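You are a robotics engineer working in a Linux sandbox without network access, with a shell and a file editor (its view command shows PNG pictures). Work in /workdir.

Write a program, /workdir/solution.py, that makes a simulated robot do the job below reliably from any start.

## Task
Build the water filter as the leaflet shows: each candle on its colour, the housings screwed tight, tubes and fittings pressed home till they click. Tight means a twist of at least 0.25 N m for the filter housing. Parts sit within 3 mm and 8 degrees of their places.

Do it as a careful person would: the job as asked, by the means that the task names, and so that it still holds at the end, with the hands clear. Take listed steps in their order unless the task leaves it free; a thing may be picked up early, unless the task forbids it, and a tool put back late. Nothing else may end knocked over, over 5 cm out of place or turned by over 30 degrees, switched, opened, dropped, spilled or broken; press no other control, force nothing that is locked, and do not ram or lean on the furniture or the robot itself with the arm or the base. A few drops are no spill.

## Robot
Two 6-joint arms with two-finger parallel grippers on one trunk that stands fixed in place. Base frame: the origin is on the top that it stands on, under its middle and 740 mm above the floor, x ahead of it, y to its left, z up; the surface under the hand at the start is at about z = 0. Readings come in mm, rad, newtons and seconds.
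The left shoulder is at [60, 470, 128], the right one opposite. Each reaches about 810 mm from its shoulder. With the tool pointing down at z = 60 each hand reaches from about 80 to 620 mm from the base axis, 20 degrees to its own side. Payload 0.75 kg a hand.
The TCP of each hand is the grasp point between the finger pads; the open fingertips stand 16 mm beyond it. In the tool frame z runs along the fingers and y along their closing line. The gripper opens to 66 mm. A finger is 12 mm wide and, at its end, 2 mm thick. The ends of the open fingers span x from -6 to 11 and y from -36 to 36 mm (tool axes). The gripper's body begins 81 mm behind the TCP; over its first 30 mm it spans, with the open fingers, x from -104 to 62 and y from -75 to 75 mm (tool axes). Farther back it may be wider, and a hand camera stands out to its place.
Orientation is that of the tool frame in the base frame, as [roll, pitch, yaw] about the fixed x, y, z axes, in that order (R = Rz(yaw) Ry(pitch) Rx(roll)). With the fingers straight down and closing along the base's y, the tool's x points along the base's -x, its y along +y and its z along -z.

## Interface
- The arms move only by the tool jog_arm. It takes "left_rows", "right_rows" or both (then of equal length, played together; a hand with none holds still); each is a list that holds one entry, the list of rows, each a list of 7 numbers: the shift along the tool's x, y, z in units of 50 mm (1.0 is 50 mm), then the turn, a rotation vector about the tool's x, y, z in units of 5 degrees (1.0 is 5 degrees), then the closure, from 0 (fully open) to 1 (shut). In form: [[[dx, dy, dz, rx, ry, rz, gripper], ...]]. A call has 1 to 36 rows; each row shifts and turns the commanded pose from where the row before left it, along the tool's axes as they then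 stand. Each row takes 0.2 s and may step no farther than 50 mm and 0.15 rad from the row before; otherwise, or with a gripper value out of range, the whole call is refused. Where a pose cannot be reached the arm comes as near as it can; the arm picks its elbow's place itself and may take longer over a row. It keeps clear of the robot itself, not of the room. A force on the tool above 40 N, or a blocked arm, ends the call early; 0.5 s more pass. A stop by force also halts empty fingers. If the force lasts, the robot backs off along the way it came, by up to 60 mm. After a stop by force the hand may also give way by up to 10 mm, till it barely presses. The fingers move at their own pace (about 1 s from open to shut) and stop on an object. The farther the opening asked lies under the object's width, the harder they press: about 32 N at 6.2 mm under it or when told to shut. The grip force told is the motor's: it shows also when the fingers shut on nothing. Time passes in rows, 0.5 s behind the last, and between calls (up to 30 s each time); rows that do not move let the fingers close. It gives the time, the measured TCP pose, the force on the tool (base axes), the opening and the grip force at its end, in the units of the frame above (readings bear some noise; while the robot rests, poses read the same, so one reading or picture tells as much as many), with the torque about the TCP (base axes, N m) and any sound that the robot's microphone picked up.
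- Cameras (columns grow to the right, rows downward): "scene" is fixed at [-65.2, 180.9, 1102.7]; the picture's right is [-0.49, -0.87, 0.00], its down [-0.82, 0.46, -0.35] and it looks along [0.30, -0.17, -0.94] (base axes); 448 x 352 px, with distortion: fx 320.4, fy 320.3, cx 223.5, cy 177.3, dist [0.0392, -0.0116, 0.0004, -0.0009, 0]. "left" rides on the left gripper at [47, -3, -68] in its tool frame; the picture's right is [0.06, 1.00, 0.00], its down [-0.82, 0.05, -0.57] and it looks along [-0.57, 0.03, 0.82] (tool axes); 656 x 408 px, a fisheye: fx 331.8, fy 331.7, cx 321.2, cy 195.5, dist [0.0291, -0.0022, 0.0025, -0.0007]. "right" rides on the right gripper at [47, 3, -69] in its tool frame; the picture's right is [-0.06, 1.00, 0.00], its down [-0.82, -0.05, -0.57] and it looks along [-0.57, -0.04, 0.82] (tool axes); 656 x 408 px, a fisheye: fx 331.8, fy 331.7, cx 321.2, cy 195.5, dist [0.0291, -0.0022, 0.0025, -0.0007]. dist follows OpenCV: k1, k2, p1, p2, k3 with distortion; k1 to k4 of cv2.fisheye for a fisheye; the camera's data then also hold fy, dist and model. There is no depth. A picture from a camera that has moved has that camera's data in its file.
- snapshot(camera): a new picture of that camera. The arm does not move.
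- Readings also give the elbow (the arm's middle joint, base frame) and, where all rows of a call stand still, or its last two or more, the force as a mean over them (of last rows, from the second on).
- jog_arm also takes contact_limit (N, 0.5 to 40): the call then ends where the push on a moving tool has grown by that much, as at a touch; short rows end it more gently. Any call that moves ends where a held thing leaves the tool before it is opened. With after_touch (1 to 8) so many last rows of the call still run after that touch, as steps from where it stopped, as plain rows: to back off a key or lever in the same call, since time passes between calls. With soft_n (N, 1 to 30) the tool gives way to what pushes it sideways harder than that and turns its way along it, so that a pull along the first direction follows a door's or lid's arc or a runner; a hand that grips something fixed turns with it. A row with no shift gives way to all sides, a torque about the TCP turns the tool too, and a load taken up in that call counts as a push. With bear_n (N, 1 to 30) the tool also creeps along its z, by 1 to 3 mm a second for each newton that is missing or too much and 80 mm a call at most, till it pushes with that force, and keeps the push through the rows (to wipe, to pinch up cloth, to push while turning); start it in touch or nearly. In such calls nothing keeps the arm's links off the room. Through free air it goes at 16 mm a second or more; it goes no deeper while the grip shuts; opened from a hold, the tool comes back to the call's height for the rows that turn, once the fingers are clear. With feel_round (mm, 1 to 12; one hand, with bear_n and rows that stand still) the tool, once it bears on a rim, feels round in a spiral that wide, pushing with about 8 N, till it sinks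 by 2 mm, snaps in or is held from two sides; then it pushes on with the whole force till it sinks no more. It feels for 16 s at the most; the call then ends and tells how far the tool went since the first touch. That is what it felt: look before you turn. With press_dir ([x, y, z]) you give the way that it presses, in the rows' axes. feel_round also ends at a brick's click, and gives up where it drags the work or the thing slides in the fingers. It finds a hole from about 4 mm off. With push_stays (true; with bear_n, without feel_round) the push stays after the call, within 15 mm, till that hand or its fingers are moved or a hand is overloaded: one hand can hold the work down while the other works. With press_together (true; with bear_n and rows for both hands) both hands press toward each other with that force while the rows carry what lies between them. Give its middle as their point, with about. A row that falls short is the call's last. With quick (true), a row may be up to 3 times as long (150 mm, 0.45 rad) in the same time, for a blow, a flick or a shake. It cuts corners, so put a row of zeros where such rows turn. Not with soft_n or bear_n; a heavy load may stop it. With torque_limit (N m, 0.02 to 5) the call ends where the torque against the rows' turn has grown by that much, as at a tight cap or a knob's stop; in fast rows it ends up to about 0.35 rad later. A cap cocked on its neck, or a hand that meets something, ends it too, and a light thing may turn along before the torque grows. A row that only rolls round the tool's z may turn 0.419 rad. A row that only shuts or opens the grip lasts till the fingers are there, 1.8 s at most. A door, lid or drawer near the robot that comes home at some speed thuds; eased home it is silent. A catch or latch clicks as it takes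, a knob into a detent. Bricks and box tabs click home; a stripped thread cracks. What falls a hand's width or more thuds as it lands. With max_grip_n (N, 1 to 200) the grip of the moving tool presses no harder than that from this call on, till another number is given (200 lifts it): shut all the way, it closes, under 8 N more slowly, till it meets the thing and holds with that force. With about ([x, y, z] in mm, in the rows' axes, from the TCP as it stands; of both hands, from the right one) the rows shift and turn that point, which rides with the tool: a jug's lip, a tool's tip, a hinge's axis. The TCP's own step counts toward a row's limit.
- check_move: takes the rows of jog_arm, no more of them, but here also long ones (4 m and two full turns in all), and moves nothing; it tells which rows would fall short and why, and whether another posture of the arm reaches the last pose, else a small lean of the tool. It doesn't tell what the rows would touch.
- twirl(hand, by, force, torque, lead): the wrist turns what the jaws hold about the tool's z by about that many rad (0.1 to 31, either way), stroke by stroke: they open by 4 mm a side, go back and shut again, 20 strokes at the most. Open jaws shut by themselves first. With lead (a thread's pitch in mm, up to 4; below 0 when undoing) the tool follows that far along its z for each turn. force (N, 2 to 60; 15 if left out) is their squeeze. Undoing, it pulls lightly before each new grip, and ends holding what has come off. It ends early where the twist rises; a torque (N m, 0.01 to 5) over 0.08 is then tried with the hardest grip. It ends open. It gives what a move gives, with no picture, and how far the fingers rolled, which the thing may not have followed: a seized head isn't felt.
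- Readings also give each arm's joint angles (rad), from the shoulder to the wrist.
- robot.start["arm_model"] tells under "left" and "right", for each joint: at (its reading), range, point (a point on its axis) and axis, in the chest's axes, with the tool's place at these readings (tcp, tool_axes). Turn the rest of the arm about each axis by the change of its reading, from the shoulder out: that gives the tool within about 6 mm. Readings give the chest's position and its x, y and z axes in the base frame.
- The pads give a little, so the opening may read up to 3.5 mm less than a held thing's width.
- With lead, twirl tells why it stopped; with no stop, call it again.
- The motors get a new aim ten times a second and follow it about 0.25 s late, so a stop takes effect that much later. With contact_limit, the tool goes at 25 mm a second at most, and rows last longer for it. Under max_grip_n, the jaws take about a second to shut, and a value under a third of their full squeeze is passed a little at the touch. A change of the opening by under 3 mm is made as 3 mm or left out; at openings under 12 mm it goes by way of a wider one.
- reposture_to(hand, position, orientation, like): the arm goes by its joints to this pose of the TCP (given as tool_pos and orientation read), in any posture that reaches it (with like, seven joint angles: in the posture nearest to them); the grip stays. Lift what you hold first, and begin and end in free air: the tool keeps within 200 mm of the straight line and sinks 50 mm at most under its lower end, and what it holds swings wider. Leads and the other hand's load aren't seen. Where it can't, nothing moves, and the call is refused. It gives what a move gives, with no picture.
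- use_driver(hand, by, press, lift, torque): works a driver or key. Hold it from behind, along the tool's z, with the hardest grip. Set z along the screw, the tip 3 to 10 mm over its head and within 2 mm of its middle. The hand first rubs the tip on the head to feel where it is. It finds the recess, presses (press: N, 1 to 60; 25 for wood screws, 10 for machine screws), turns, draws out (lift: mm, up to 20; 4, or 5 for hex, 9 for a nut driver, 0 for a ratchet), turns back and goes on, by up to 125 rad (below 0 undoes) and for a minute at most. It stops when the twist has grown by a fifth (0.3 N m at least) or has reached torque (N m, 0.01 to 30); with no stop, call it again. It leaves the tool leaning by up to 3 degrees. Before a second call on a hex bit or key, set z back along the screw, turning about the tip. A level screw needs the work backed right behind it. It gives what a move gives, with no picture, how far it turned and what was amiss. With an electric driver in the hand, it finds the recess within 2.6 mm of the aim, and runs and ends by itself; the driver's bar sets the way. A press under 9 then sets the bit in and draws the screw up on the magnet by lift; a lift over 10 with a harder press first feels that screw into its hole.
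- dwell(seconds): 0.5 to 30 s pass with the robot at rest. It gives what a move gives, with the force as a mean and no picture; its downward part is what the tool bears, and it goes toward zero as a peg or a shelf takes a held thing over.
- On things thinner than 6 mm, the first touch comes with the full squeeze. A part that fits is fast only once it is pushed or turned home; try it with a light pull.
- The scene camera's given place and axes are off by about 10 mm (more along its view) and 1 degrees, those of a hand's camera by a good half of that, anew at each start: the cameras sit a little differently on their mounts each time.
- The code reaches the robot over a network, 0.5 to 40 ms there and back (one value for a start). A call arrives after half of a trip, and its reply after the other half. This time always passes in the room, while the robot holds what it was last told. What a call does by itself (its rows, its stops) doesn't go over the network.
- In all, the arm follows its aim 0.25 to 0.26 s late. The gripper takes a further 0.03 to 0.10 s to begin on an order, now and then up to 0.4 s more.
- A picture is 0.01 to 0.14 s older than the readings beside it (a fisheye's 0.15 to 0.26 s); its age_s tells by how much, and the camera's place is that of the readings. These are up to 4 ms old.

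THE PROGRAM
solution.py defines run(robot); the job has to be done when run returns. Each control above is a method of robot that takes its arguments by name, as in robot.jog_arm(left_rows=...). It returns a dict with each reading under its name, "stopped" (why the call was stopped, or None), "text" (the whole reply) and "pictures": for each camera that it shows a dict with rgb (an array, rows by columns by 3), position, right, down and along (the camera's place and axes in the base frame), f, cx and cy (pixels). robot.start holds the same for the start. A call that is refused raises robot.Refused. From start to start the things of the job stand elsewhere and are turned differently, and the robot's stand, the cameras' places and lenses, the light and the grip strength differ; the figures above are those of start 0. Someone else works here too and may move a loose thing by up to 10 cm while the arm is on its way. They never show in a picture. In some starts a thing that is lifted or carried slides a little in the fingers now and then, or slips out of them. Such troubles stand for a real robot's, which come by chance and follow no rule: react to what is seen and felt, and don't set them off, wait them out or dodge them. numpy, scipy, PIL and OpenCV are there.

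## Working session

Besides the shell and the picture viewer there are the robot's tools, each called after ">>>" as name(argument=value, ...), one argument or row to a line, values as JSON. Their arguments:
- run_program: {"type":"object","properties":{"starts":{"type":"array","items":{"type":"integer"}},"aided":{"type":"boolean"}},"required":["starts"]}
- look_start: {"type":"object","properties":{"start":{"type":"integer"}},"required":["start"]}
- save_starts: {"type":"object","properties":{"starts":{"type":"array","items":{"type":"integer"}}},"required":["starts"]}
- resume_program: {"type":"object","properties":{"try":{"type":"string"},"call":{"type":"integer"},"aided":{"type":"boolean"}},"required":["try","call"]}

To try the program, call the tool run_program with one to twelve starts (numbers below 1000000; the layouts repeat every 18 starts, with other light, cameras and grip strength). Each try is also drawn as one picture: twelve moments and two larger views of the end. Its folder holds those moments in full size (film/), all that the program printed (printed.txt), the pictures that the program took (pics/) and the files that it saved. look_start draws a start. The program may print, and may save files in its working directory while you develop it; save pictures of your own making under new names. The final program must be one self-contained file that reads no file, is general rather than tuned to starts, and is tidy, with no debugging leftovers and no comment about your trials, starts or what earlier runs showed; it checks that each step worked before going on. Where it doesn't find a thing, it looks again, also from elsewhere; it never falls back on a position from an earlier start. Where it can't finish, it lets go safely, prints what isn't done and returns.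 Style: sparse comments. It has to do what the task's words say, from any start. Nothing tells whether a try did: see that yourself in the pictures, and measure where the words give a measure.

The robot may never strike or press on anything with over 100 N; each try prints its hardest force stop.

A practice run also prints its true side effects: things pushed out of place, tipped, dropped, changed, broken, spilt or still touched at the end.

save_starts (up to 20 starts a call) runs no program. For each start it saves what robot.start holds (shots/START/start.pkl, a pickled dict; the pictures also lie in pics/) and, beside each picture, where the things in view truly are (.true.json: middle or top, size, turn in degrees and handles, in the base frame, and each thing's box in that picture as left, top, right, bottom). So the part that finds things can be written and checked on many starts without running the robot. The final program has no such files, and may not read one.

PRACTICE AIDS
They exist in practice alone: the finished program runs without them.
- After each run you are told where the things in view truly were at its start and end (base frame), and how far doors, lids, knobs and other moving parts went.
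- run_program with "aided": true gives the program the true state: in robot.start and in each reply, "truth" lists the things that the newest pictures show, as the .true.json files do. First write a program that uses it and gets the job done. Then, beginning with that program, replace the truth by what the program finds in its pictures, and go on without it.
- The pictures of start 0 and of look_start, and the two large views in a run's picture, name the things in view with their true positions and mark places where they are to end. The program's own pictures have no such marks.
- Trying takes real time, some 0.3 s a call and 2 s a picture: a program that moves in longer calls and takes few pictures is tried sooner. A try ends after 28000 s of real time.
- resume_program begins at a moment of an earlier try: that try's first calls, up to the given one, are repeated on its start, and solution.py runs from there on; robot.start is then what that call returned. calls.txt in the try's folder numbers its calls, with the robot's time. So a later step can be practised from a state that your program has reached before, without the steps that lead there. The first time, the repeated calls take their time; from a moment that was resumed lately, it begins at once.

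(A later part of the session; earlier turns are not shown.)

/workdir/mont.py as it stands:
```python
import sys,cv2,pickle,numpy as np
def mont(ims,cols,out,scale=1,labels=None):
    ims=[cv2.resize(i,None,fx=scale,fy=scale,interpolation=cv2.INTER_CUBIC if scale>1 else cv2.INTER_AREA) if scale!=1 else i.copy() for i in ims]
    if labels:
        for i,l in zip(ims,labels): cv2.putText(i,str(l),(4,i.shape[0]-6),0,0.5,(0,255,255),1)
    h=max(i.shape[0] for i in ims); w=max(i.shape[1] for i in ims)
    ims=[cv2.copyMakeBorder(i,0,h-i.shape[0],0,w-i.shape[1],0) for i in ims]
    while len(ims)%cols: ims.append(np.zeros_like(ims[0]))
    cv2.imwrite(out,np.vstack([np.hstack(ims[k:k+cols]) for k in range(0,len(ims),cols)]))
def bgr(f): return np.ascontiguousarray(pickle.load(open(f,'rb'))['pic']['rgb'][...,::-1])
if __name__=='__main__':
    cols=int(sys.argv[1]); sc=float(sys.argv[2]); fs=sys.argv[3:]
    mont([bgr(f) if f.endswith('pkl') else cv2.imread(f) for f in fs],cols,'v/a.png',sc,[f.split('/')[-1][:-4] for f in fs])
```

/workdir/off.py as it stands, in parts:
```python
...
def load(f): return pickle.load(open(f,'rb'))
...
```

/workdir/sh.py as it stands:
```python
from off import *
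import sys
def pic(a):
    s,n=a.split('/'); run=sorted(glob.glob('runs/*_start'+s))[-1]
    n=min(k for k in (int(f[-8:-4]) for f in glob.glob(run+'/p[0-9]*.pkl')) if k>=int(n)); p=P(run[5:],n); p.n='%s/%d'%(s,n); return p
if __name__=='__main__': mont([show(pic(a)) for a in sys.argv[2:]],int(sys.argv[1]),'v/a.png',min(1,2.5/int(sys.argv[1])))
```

View /workdir/v/a.png

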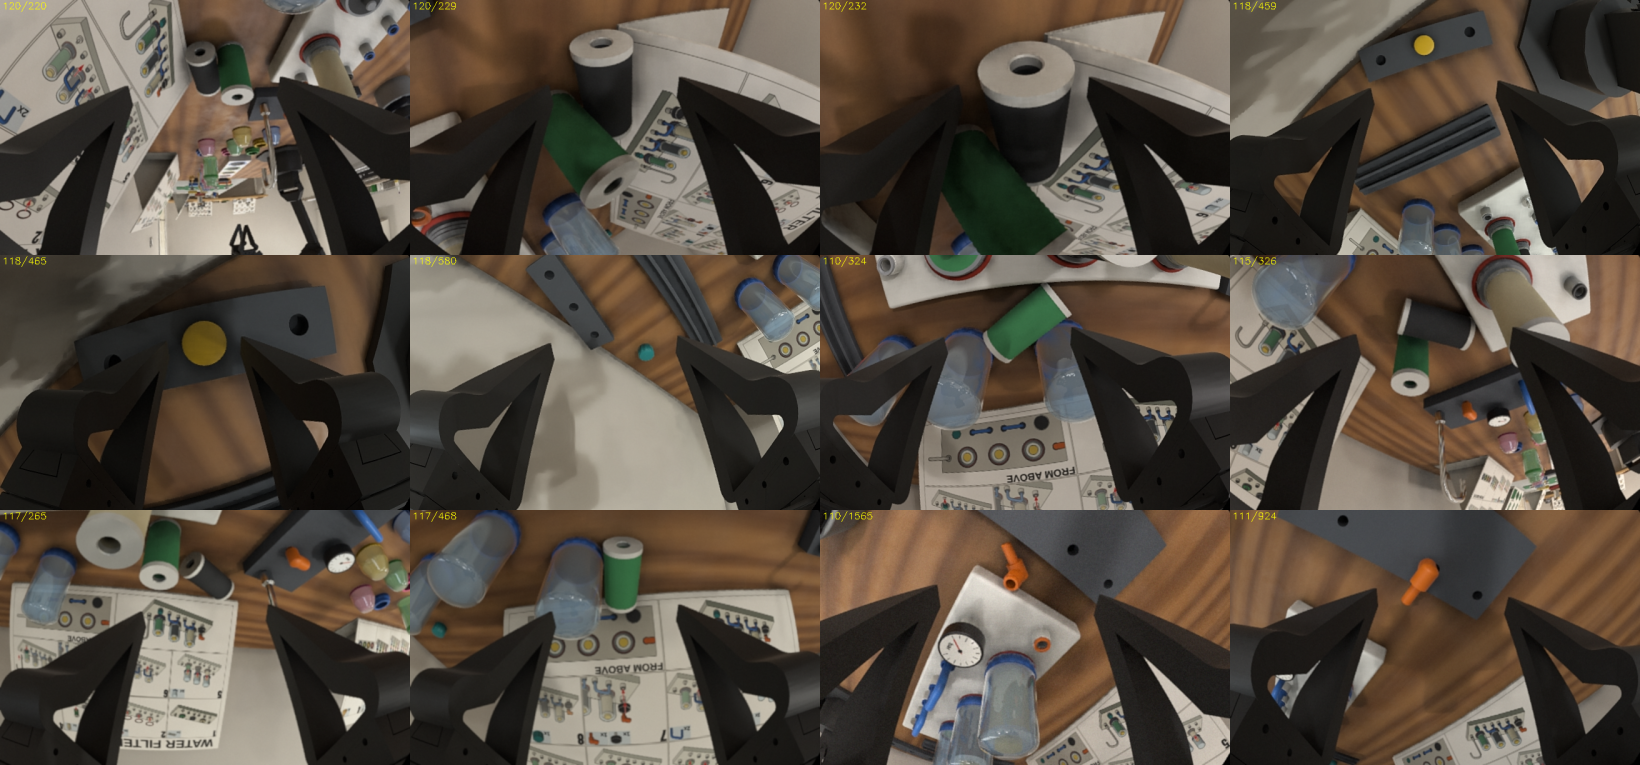

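```bash
cd /workdir && sed -n 155,172p runs/034_start118/log.txt | sed 's/  */ /g' | cut -c1-260; python3 sh.py 3 118/401 118/409 118/412 118/415 118/422 118/426; python3 - <<'E'
from off import *
for f in sorted(glob.glob('runs/034_start118/p04[0-3]*.pkl')):
    print(f[-8:-4],[(t['centre'],t['tilt']) for t in load(f)['truth'] if 'bung' in t['name']])
for c in load('runs/034_start118/calls.pkl'):
    if 412<c[0]<424: print(c[:3],len(c[3]['right_rows'][0]),c[4]['right_tool_pos'],c[4]['right_force'],c[4]['right_gripper_width'],round(c[3]['right_rows'][0][0][6],2))
E
awk '/^=====/{p=($0~" 301 ")} p' runs/034_start115/log.txt | grep "#" | head -4 | cut -c1-250
```

```text
===== slide 400
 #410 t=527 check_move ['every row is in reach']
 #411 t=527 check_move ['every row is in reach']
 efforts {0: inf, 20: inf, 40: np.float64(21.556435749678677)}
 plan right 5 lean 15 from [-0.1 -0.24 -0.97] to [-0.18 -0.18 -0.97] 22.5
 track 414 [-0.21 -0.01 -0.45 -0.01 0.01 0. ] 69 69
 track 417 [-0.06 0.13 -0.47 -0.01 -0.02 0. ] 68 70
 at [ 0.08 -0.88 0.27 0.14 0.21 0.22] [1.3 0.7 2.9]
 width 22.2 32.9
===== bung 421 542.8
 #425 t=551 check_move ['every row is in reach']
 #426 t=551 check_move ['every row is in reach']
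 plan right 19 lean 25 from [-0.27 -0.32 -0.91] to [-0.3 0.3 -0.91] 22.5
 track 429 [ 1.48 -2.56 -0.35 -0.01 0.02 0. ] 69 69
 track 432 [ 0.25 -0.1 -0.53 0. 0.01 -0. ] 70 70
 at [-0.81 0.02 -0.83 0.16 -0.07 -0.34] [0.8 0.8 3. ]
 width 22.2 32.9
 #436 t=567 jog_arm ['heard: thud, thud']
0403 [([176.0, -562.0, 14.0], 0), ([234.0, -560.0, 14.0], 0), ([292.0, -558.0, 14.0], 0)]
0414 [([176.0, -562.0, 14.0], 0), ([234.0, -560.0, 14.0], 0), ([292.0, -558.0, 14.0], 0)]
0417 [([176.0, -562.0, 14.0], 0), ([234.0, -560.0, 14.0], 0), ([292.0, -558.0, 14.0], 0)]
0424 [([214.0, -560.0, 14.0], 0), ([272.0, -558.0, 14.0], 0), ([331.0, -556.0, 14.0], 0)]
0429 [([214.0, -560.0, 14.0], 0), ([272.0, -558.0, 14.0], 0), ([331.0, -556.0, 14.0], 0)]
0432 [([214.0, -560.0, 14.0], 0), ([272.0, -558.0, 14.0], 0), ([331.0, -556.0, 14.0], 0)]
(413, 'look', '_dlook') 1 [295.4, -532.6, 75.3] [0.6, -1.5, 3.2] 37.8 0.42
(415, 'drive', 'move') 4 [293.2, -543.6, 35.6] [0.4, 1.4, 2.8] 37.8 0.42
(416, 'look', '_dlook') 1 [293.3, -543.6, 35.2] [0.7, 0.8, 4.4] 37.8 0.42
(418, 'drive', 'settle') 1 [289.4, -546.5, 27.4] [1.3, 0.7, 2.9] 37.8 0.42
(419, 'grip', 'grasp') 2 [288.9, -548.1, 27.2] [0.6, 1.0, 2.7] 22.2 1.0
(420, 'drive', 'move') 7 [328.2, -546.8, 27.3] [-6.3, -0.6, -0.1] 22.2 1.0
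(421, 'grip', 'let_go') 2 [329.1, -546.3, 27.5] [-5.7, 0.8, -0.2] 33.9 0.48
(422, 'drive', 'follow') 33 [260.6, -455.7, 207.2] [0.6, -1.6, -3.4] 65.9 0.0
(423, 'look', '_dlook') 1 [260.6, -455.7, 207.2] [1.2, -2.1, -4.3] 65.9 0.0
   #317 t=401 jog_arm  ['heard: thud']
   #339 t=453 jog_arm stopped in row 15 (right hand): the force on the tool changed by as much as was asked []
   #361 t=504 jog_arm stopped in row 11 (right hand): the force on the tool changed by as much as was asked []
   #384 t=571 jog_arm stopped in row 16 (right hand): the force on the tool changed by as much as was asked []
```

View /workdir/v/a.png

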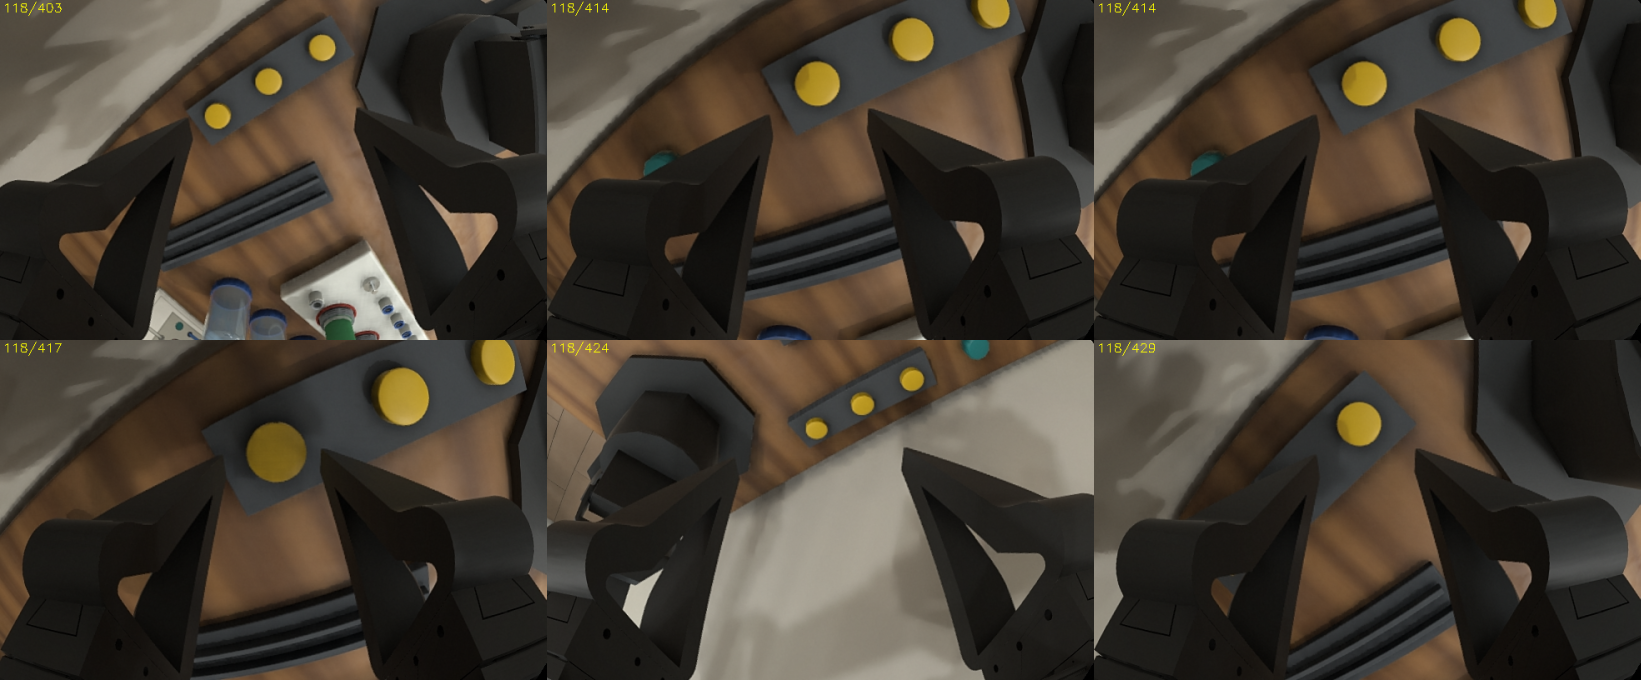

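```bash
cd /workdir && ls && wc -l src/*.py
```

```text
F.pkl
G.pkl
a.txt
b.txt
ba.py
base.py
bed.py
bias.py
build.py
cl.py
clean_033.py
col.py
crop.py
det.py
dev.py
dry.py
ds.py
e1.py
e2.py
e3.py
e4.py
e5.py
e6.py
e7.py
e8.py
e9.py
ed.py
ent.py
ev.py
ev029.pkl
exp.py
exp2.py
exp_drop.py
exp_mech.py
exp_spout.py
fallen.py
fin.py
fr.pkl
fr.py
fr2.py
fr3.py
fr4.py
geo.py
gm.py
hd.py
hobs.pkl
hs.py
idx.pkl
idx.py
lg.py
mont.py
moved.py
nd.py
noway1.pkl
noway2.pkl
nw.py
o1.txt
o2.txt
off.py
pics
plot.py
poses.pkl
poses2.pkl
ra.py
ra2.py
ra3.py
rg.py
rl.py
rn.py
rs.py
rt.py
runs
sec.py
sh.py
shape.py
shots
smoke.py
sol.py
sol_old.py
solution.py
src
src_025
src_027
src_028
src_029
src_030
src_031
src_032
src_033
src_034
start0
t1.py
t10.py
t11.py
t12.py
t13.py
t14.py
t15.py
t16.py
t17.py
t18.py
t19.py
t2.py
t20.py
t21.py
t3.py
t4.py
t5.py
t6.py
t7.py
t8.py
t9.py
tb.py
tr.py
v
vis.py
   400 src/a_vision.py
   245 src/b_kit.py
   216 src/c_arm.py
    94 src/d_calib.py
   380 src/e_room.py
   852 src/f_job.py
  2187 total
```

```bash
cd /workdir && ls runs | tail -30; ls runs/034_start118; grep -n "#4[2-6][0-9] " runs/034_start118/printed.txt | head -80
```

```text
032_start91
032_start92
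032_start93
032_start94
032_start95
032_start96
033_start100
033_start101
033_start102
033_start103
033_start104
033_start105
033_start106
033_start107
033_start108
033_start97
033_start98
033_start99
034_start109
034_start110
034_start111
034_start112
034_start113
034_start114
034_start115
034_start116
034_start117
034_start118
034_start119
034_start120
calls.pkl
calls.txt
film
film.png
log.txt
p0004.pkl
p0007.pkl
p0010.pkl
p0013.pkl
p0016.pkl
p0019.pkl
p0022.pkl
p0025.pkl
p0028.pkl
p0031.pkl
p0034.pkl
p0037.pkl
p0040.pkl
p0044.pkl
p0047.pkl
p0050.pkl
p0053.pkl
p0056.pkl
p0059.pkl
p0062.pkl
p0067.pkl
p0072.pkl
p0075.pkl
p0082.pkl
p0101.pkl
p0104.pkl
p0119.pkl
p0122.pkl
p0137.pkl
p0141.pkl
p0144.pkl
p0147.pkl
p0155.pkl
p0168.pkl
p0171.pkl
p0186.pkl
p0190.pkl
p0193.pkl
p0196.pkl
p0207.pkl
p0218.pkl
p0222.pkl
p0225.pkl
p0228.pkl
p0236.pkl
p0248.pkl
p0259.pkl
p0263.pkl
p0266.pkl
p0269.pkl
p0283.pkl
p0286.pkl
p0289.pkl
p0292.pkl
p0295.pkl
p0298.pkl
p0309.pkl
p0317.pkl
p0320.pkl
p0323.pkl
p0326.pkl
p0329.pkl
p0332.pkl
p0344.pkl
p0353.pkl
p0363.pkl
p0367.pkl
p0370.pkl
p0373.pkl
p0380.pkl
p0388.pkl
p0399.pkl
p0403.pkl
p0414.pkl
p0417.pkl
p0424.pkl
p0429.pkl
p0432.pkl
p0440.pkl
p0444.pkl
p0455.pkl
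p0459.pkl
p0462.pkl
p0465.pkl
p0475.pkl
p0478.pkl
p0481.pkl
p0484.pkl
p0487.pkl
p0490.pkl
p0493.pkl
p0500.pkl
p0508.pkl
p0511.pkl
p0514.pkl
p0517.pkl
p0520.pkl
p0523.pkl
p0529.pkl
p0537.pkl
p0540.pkl
p0543.pkl
p0546.pkl
p0550.pkl
p0553.pkl
p0561.pkl
p0565.pkl
p0576.pkl
p0580.pkl
p0583.pkl
p0586.pkl
p0590.pkl
p0593.pkl
p0596.pkl
p0599.pkl
p0602.pkl
p0605.pkl
p0608.pkl
p0611.pkl
p0614.pkl
p0617.pkl
p0620.pkl
p0623.pkl
p0626.pkl
p0629.pkl
p0632.pkl
p0635.pkl
p0638.pkl
p0641.pkl
p0644.pkl
p0647.pkl
p0650.pkl
p0653.pkl
p0656.pkl
p0660.pkl
p0663.pkl
p0666.pkl
p0669.pkl
p0672.pkl
p0675.pkl
p0678.pkl
p0681.pkl
p0684.pkl
p0687.pkl
p0690.pkl
p0693.pkl
p0696.pkl
p0699.pkl
p0702.pkl
p0705.pkl
p0708.pkl
p0711.pkl
p0714.pkl
p0717.pkl
p0720.pkl
p0723.pkl
p0726.pkl
p0730.pkl
p0733.pkl
p0736.pkl
p0739.pkl
p0742.pkl
p0745.pkl
p0748.pkl
p0751.pkl
p0754.pkl
p0757.pkl
p0760.pkl
p0763.pkl
p0766.pkl
p0769.pkl
p0772.pkl
p0775.pkl
p0778.pkl
p0781.pkl
p0784.pkl
p0787.pkl
p0790.pkl
p0793.pkl
p0796.pkl
p0800.pkl
p0803.pkl
p0806.pkl
p0809.pkl
p0812.pkl
p0815.pkl
p0818.pkl
p0821.pkl
p0824.pkl
p0827.pkl
p0830.pkl
p0833.pkl
p0836.pkl
p0839.pkl
p0842.pkl
p0845.pkl
p0848.pkl
p0851.pkl
p0854.pkl
p0857.pkl
p0860.pkl
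p0863.pkl
p0866.pkl
p0871.pkl
p0874.pkl
p0877.pkl
p0885.pkl
p0891.pkl
p0946.pkl
p0950.pkl
p0953.pkl
p0956.pkl
p0964.pkl
p0970.pkl
p1035.pkl
p1039.pkl
p1042.pkl
p1045.pkl
p1048.pkl
p1055.pkl
p1061.pkl
p1111.pkl
p1115.pkl
p1118.pkl
p1121.pkl
p1124.pkl
p1134.pkl
p1143.pkl
p1154.pkl
p1157.pkl
p1160.pkl
p1167.pkl
p1172.pkl
p1184.pkl
p1187.pkl
p1190.pkl
p1205.pkl
p1208.pkl
p1211.pkl
p1214.pkl
p1217.pkl
p1220.pkl
p1228.pkl
p1234.pkl
p1241.pkl
p1244.pkl
p1247.pkl
p1250.pkl
p1253.pkl
p1256.pkl
p1267.pkl
p1278.pkl
p1291.pkl
p1294.pkl
p1297.pkl
p1306.pkl
p1310.pkl
p1313.pkl
p1321.pkl
p1324.pkl
p1327.pkl
p1330.pkl
p1346.pkl
p1349.pkl
p1352.pkl
p1355.pkl
p1358.pkl
p1361.pkl
p1372.pkl
p1380.pkl
p1383.pkl
p1386.pkl
p1389.pkl
p1392.pkl
p1395.pkl
p1407.pkl
p1417.pkl
p1436.pkl
p1439.pkl
p1442.pkl
p1445.pkl
p1448.pkl
p1451.pkl
p1454.pkl
p1458.pkl
p1461.pkl
p1464.pkl
p1471.pkl
p1480.pkl
pics
printed.txt
s0064.pkl
s0138.pkl
s0187.pkl
s0219.pkl
s0260.pkl
s0364.pkl
s0400.pkl
s0456.pkl
s0577.pkl
s0868.pkl
s0947.pkl
s1036.pkl
s1112.pkl
s1150.pkl
s1181.pkl
s1287.pkl
s1425.pkl
s1455.pkl
s1487.pkl
solution.py
```

```bash
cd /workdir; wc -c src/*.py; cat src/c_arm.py
```

```text
 16676 src/a_vision.py
 12966 src/b_kit.py
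 10499 src/c_arm.py
  4469 src/d_calib.py
 21217 src/e_room.py
 46394 src/f_job.py
112221 total


# ---------------------------------------------------------------- the arms

JOINTS = [0, 1, 3, 4, 5, 6]
DOWN = pose(np.diag([-1., 1., -1.]))
OPEN = 66.
PLAY = np.array([4.5, 7.5, 7.3, 2.4, .8, 3.6]) / 1000
STIFFNESS = np.array([320., 320., 320., 55., 55., 55.]) * 1000


def hand_at(p, yaw=0., lean=0., bank=0.):
    """Fingers down; lean swings them ahead about their closing line, bank swings them sideways."""
    return upright(p, yaw) @ turn('x', bank) @ turn('y', -lean) @ DOWN


class Arm:
    def __init__(self, robot, side):
        self.robot, self.side = robot, side
        start = robot.start
        model = start['arm_model'][side]
        self.axes = unit(np.array(model['axis'], float)[JOINTS])
        self.points = np.array(model['point'], float)[JOINTS] + start['chest position']
        self.zero = np.array(model['at'])[JOINTS]
        self.limits = np.array(model['range'])[JOINTS]
        self.home = pose(Rotation.from_matrix(np.array(model['tool_axes']).T).as_matrix(),
                         np.add(model['tcp'], start['chest position']))
        self.offsets, self.base, self.slack = np.zeros(6), np.zeros(3), np.zeros(6)
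        self.heard, self.cast, self.elbow_room = '', None, None
        self.read(start)
        self.closure = 1 - min(self.width / OPEN, 1.)
        shot = start['pictures'][side]
        axes = Rotation.from_matrix(np.array([shot['right'], shot['down'], shot['along']]).T).as_matrix()
        self.mount = inv(self.tool) @ pose(axes, shot['position'])

    def links(self, q):
        T, axes, points = np.eye(4), [], []
        for axis, point, angle in zip(self.axes, self.points, q - self.zero):
            axes.append(T[:3, :3] @ axis)
            points.append(apply(T, point))
            R = rot(axis * angle)
            T = T @ pose(R, point - R @ point)
        return T @ self.home, np.array(axes), np.array(points)

    def chain(self, q):
        T, axes, points = self.links(q)
        return T, np.c_[np.cross(axes, T[:3, 3] - points), axes].T

    def bones(self, q):
        """Both ends of the crook of the upper arm, and points along the forearm."""
        _, axes, points = self.links(q)
        crook = points[1] + .98 * rot(-.2 * axes[1]) @ (points[2] - points[1])
        return np.r_[[crook - 38 * axes[1], crook + 38 * axes[1]], np.linspace(points[2], points[4], 5)]

    def solve(self, T, q):
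        for _ in range(40):
            now, J = self.chain(q)
            miss = np.r_[T[:3, 3] - now[:3, 3], 200 * rotvec(T[:3, :3] @ now[:3, :3].T)]
            if np.abs(miss).max() < .005:
                return q
            J[3:] *= 200
            step = np.linalg.solve(J.T @ J + 4 * np.eye(6), J.T @ miss)
            q = q + step * min(1., .5 / np.abs(step).max())
        return None

    def true_pose(self, q):
        return pose(p=self.base) @ self.chain(q + self.offsets)[0]

    def joints_for(self, T):
        """Joint readings that put the fingers at T, elbow up and wrist unflipped; None if there are none."""
        T = pose(p=-self.base) @ T
        wrist = T[:3, 3] - 200 * T[:3, 2] - self.points[1]
        heading = np.arctan2(wrist[1], wrist[0])
        sign = self.axes[0, 2]
        twist = (heading - np.arctan2(-T[0, 1], T[1, 1]) + np.pi) % (2 * np.pi) - np.pi
        q = self.solve(T, np.array([sign * heading, 0, 1.6, 0, 1.4, sign * twist]))
        if q is None:
            return None
        q = q - self.offsets
        inside = (q > self.limits[:, 0] + .04).all() and (q < self.limits[:, 1] - .04).all()
        return q if inside and q[2] > .4 and q[4] > .3 and abs(q[3]) < 1.45 and self.elbow_room(q) > -7 else None

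    def read(self, reply):
        self.reply = reply
        told = pose(Rotation.from_euler('xyz', reply[self.side + '_orientation']).as_matrix(), reply[self.side + '_tool_pos'])
        coarse = np.array(reply[self.side + '_joint angles'])[JOINTS]
        q = self.solve(told, coarse)
        self.q = coarse if q is None or np.abs(q - coarse).max() > .01 else q
        self.width = reply[self.side + '_gripper_width']
        self.force, self.torque = np.array(reply[self.side + '_force']), np.array(reply[self.side + '_torque'])
        self.heard += reply.get('heard') or ''

    @property
    def tool(self):
        return self.true_pose(self.q)

    def jog(self, rows, **options):
        for k in range(0, len(rows), 36):
            self.read(self.robot.jog_arm(**{self.side + '_rows': [rows[k:k + 36]]}, **options))
            if self.reply['stopped']:
                break
        return self.reply

    def still(self, n):
        return [[0., 0., 0., 0., 0., 0., self.closure]] * n

    def rows(self, A, B, stride):
        way, spin = B[:3, 3] - A[:3, 3], rotvec(A[:3, :3].T @ B[:3, :3])
        n = max(1, int(np.ceil(max(np.linalg.norm(way) / stride, np.linalg.norm(spin) / .14))))
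        return [[*map(float, (A[:3, :3] @ rot(spin * k / n)).T @ way / n / 50), *map(float, np.degrees(spin) / n / 5), self.closure]
                for k in range(n)]

    def drive(self, goals, stride, wait=0, **options):
        """Runs through joint goals in straight lines, taking up the play that friction leaves in each joint."""
        before, aim = self.q, self.chain(self.q + self.slack)[0]
        q, slack, rows = self.q, self.slack, []
        for goal in goals:
            (A, _), (B, J) = self.chain(q), self.chain(goal)
            ending = np.linalg.lstsq(J, np.r_[B[:3, 3] - A[:3, 3], rotvec(B[:3, :3] @ A[:3, :3].T)], rcond=None)[0]
            moves = np.abs(ending) > 4e-4
            slack = np.where(moves, np.sign(ending) * np.maximum(PLAY, np.sign(ending) * slack), slack)
            target = self.chain(goal + slack)[0]
            rows += self.rows(aim, target, stride)
            q, aim = goal, target
        self.jog(rows + self.still(wait), **options)
        ran = np.abs(self.q - before) > .002
        left = np.clip(q + slack - self.q, -1.6 * PLAY, 1.6 * PLAY)
        self.slack = np.where(ran & moves, np.sign(ending) * PLAY, left)
        if self.reply['stopped']:
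            self.slack = np.zeros(6)
        return self.reply['stopped']

    def move(self, *path, stride=40., wait=0, **options):
        goals = [self.joints_for(T) for T in path]
        if any(goal is None for goal in goals):
            raise Trouble('a pose is out of reach')
        return self.drive(goals, stride, wait, **options)

    def reach(self, *path, **options):
        if self.move(*path, **options):
            raise Trouble('the %s arm was stopped' % self.side)

    def unbend(self, T):
        """Takes a nearly straight arm to T by its joints; on a straight path its elbow could fold the wrong way."""
        if self.q[2] < .6:
            angles = Rotation.from_matrix(T[:3, :3]).as_euler('xyz')
            with suppress(self.robot.Refused):
                self.read(self.robot.reposture_to(hand=self.side, position=T[:3, 3].tolist(), orientation=angles.tolist(),
                                                  like=np.insert(self.joints_for(T), 2, 0).tolist()))

    def back_off(self, distance):
        """Draws back along the fingers, as far as the arm can."""
        way = (self.tool @ shift(z=-share * distance) for share in (1, .8, .6, .4, .2))
        self.move(next((T for T in way if self.joints_for(T) is not None), self.tool), stride=10)

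    def push(self, rows, **options):
        self.jog(self.still(rows), **options)
        self.slack = np.zeros(6)

    def bear(self, force, point):
        """Winds the soft joints up so that a point of the tool pushes with this force alone."""
        T, J = self.chain(self.q)
        wanted = np.r_[force + self.force, np.cross(T[:3, :3] @ point, force) + 1000 * self.torque]
        self.jog(self.rows(T, self.chain(self.q + J.T @ wanted / STIFFNESS)[0], 3.))
        self.slack = np.zeros(6)

    def may_go(self, T):
        """Whether the robot lets the hand come down to T, which it may refuse beside its own plinth."""
        inward = (self.points[1] - T[:3, 3]) * [1, 1, 0]
        if np.linalg.norm(inward) > 230:
            return True
        T = pose(p=3 * unit(inward) - 2 * UP) @ T
        goals = [self.joints_for(goal) for goal in (shift(z=200 - T[2, 3]) @ T, T @ shift(z=-50), T)]
        if any(q is None for q in goals):
            return False
        poses = [self.chain(q)[0] for q in (*np.linspace(self.q, goals[0], 4), *goals[1:])]
        rows = [[*map(float, to_vec(inv(a) @ b) / spread(50, 5)), .4] for a, b in zip(poses, poses[1:])]
        return 'fall short' not in self.robot.check_move(**{self.side + '_rows': [rows]})['text']

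    def settle(self, T, tip=(0, 0, 15), within=.5, height=1., tries=8):
        """Brings a point of the tool to where pose T puts it; small errors are left to the finer wrist joints."""
        tip = np.asarray(tip, float)
        for k in range(tries):
            now = self.tool
            miss = np.r_[apply(T, tip) - apply(now, tip), rotvec(T[:3, :3] @ now[:3, :3].T)]
            if np.hypot(*miss[:2]) < within and abs(miss[2]) < height and np.linalg.norm(miss[3:]) < .02:
                return True
            J = self.chain(self.q + self.offsets)[1]
            J[:3] += np.cross(J[3:].T, now[:3, :3] @ tip).T
            weight = np.array([1, 1, .6 * within / height, 30, 30, 30])
            J, miss = J * weight[:, None], miss * weight
            best = None
            for used in ([3, 4], [3, 4, 5], [0, 3, 4, 5], [1, 3, 4, 5], [2, 3, 4, 5], [1, 2, 3, 4, 5], [0, 1, 2, 3, 4, 5]):
                step = np.zeros(6)
                step[used] = np.linalg.lstsq(J[:, used], miss, rcond=None)[0]
                cost = np.sum((J @ step - miss) ** 2) + np.sum((J[:, used] * .0008) ** 2)
                if best is None or cost < best[0]:
                    best = cost, step
            if self.drive([self.q + min(.7 if k > 1 else 1, .12 / np.abs(best[1]).max()) * best[1]], 10.):
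                return False
        return False

    def grip(self, width, **options):
        self.closure = float(np.clip(1 - width / OPEN, 0, 1))
        self.jog(self.still(2), **options)
        return self.width

    def look(self, masked=True):
        self.jog(self.still(1))
        reply = self.robot.snapshot(camera=self.side)
        self.heard += reply.get('heard') or ''
        picture = Picture(reply['pictures'][self.side], self.tool, self.mount, self.width, self.cast)
        picture.q = self.q
        if masked:
            picture.mask_fingers()
        return picture
```

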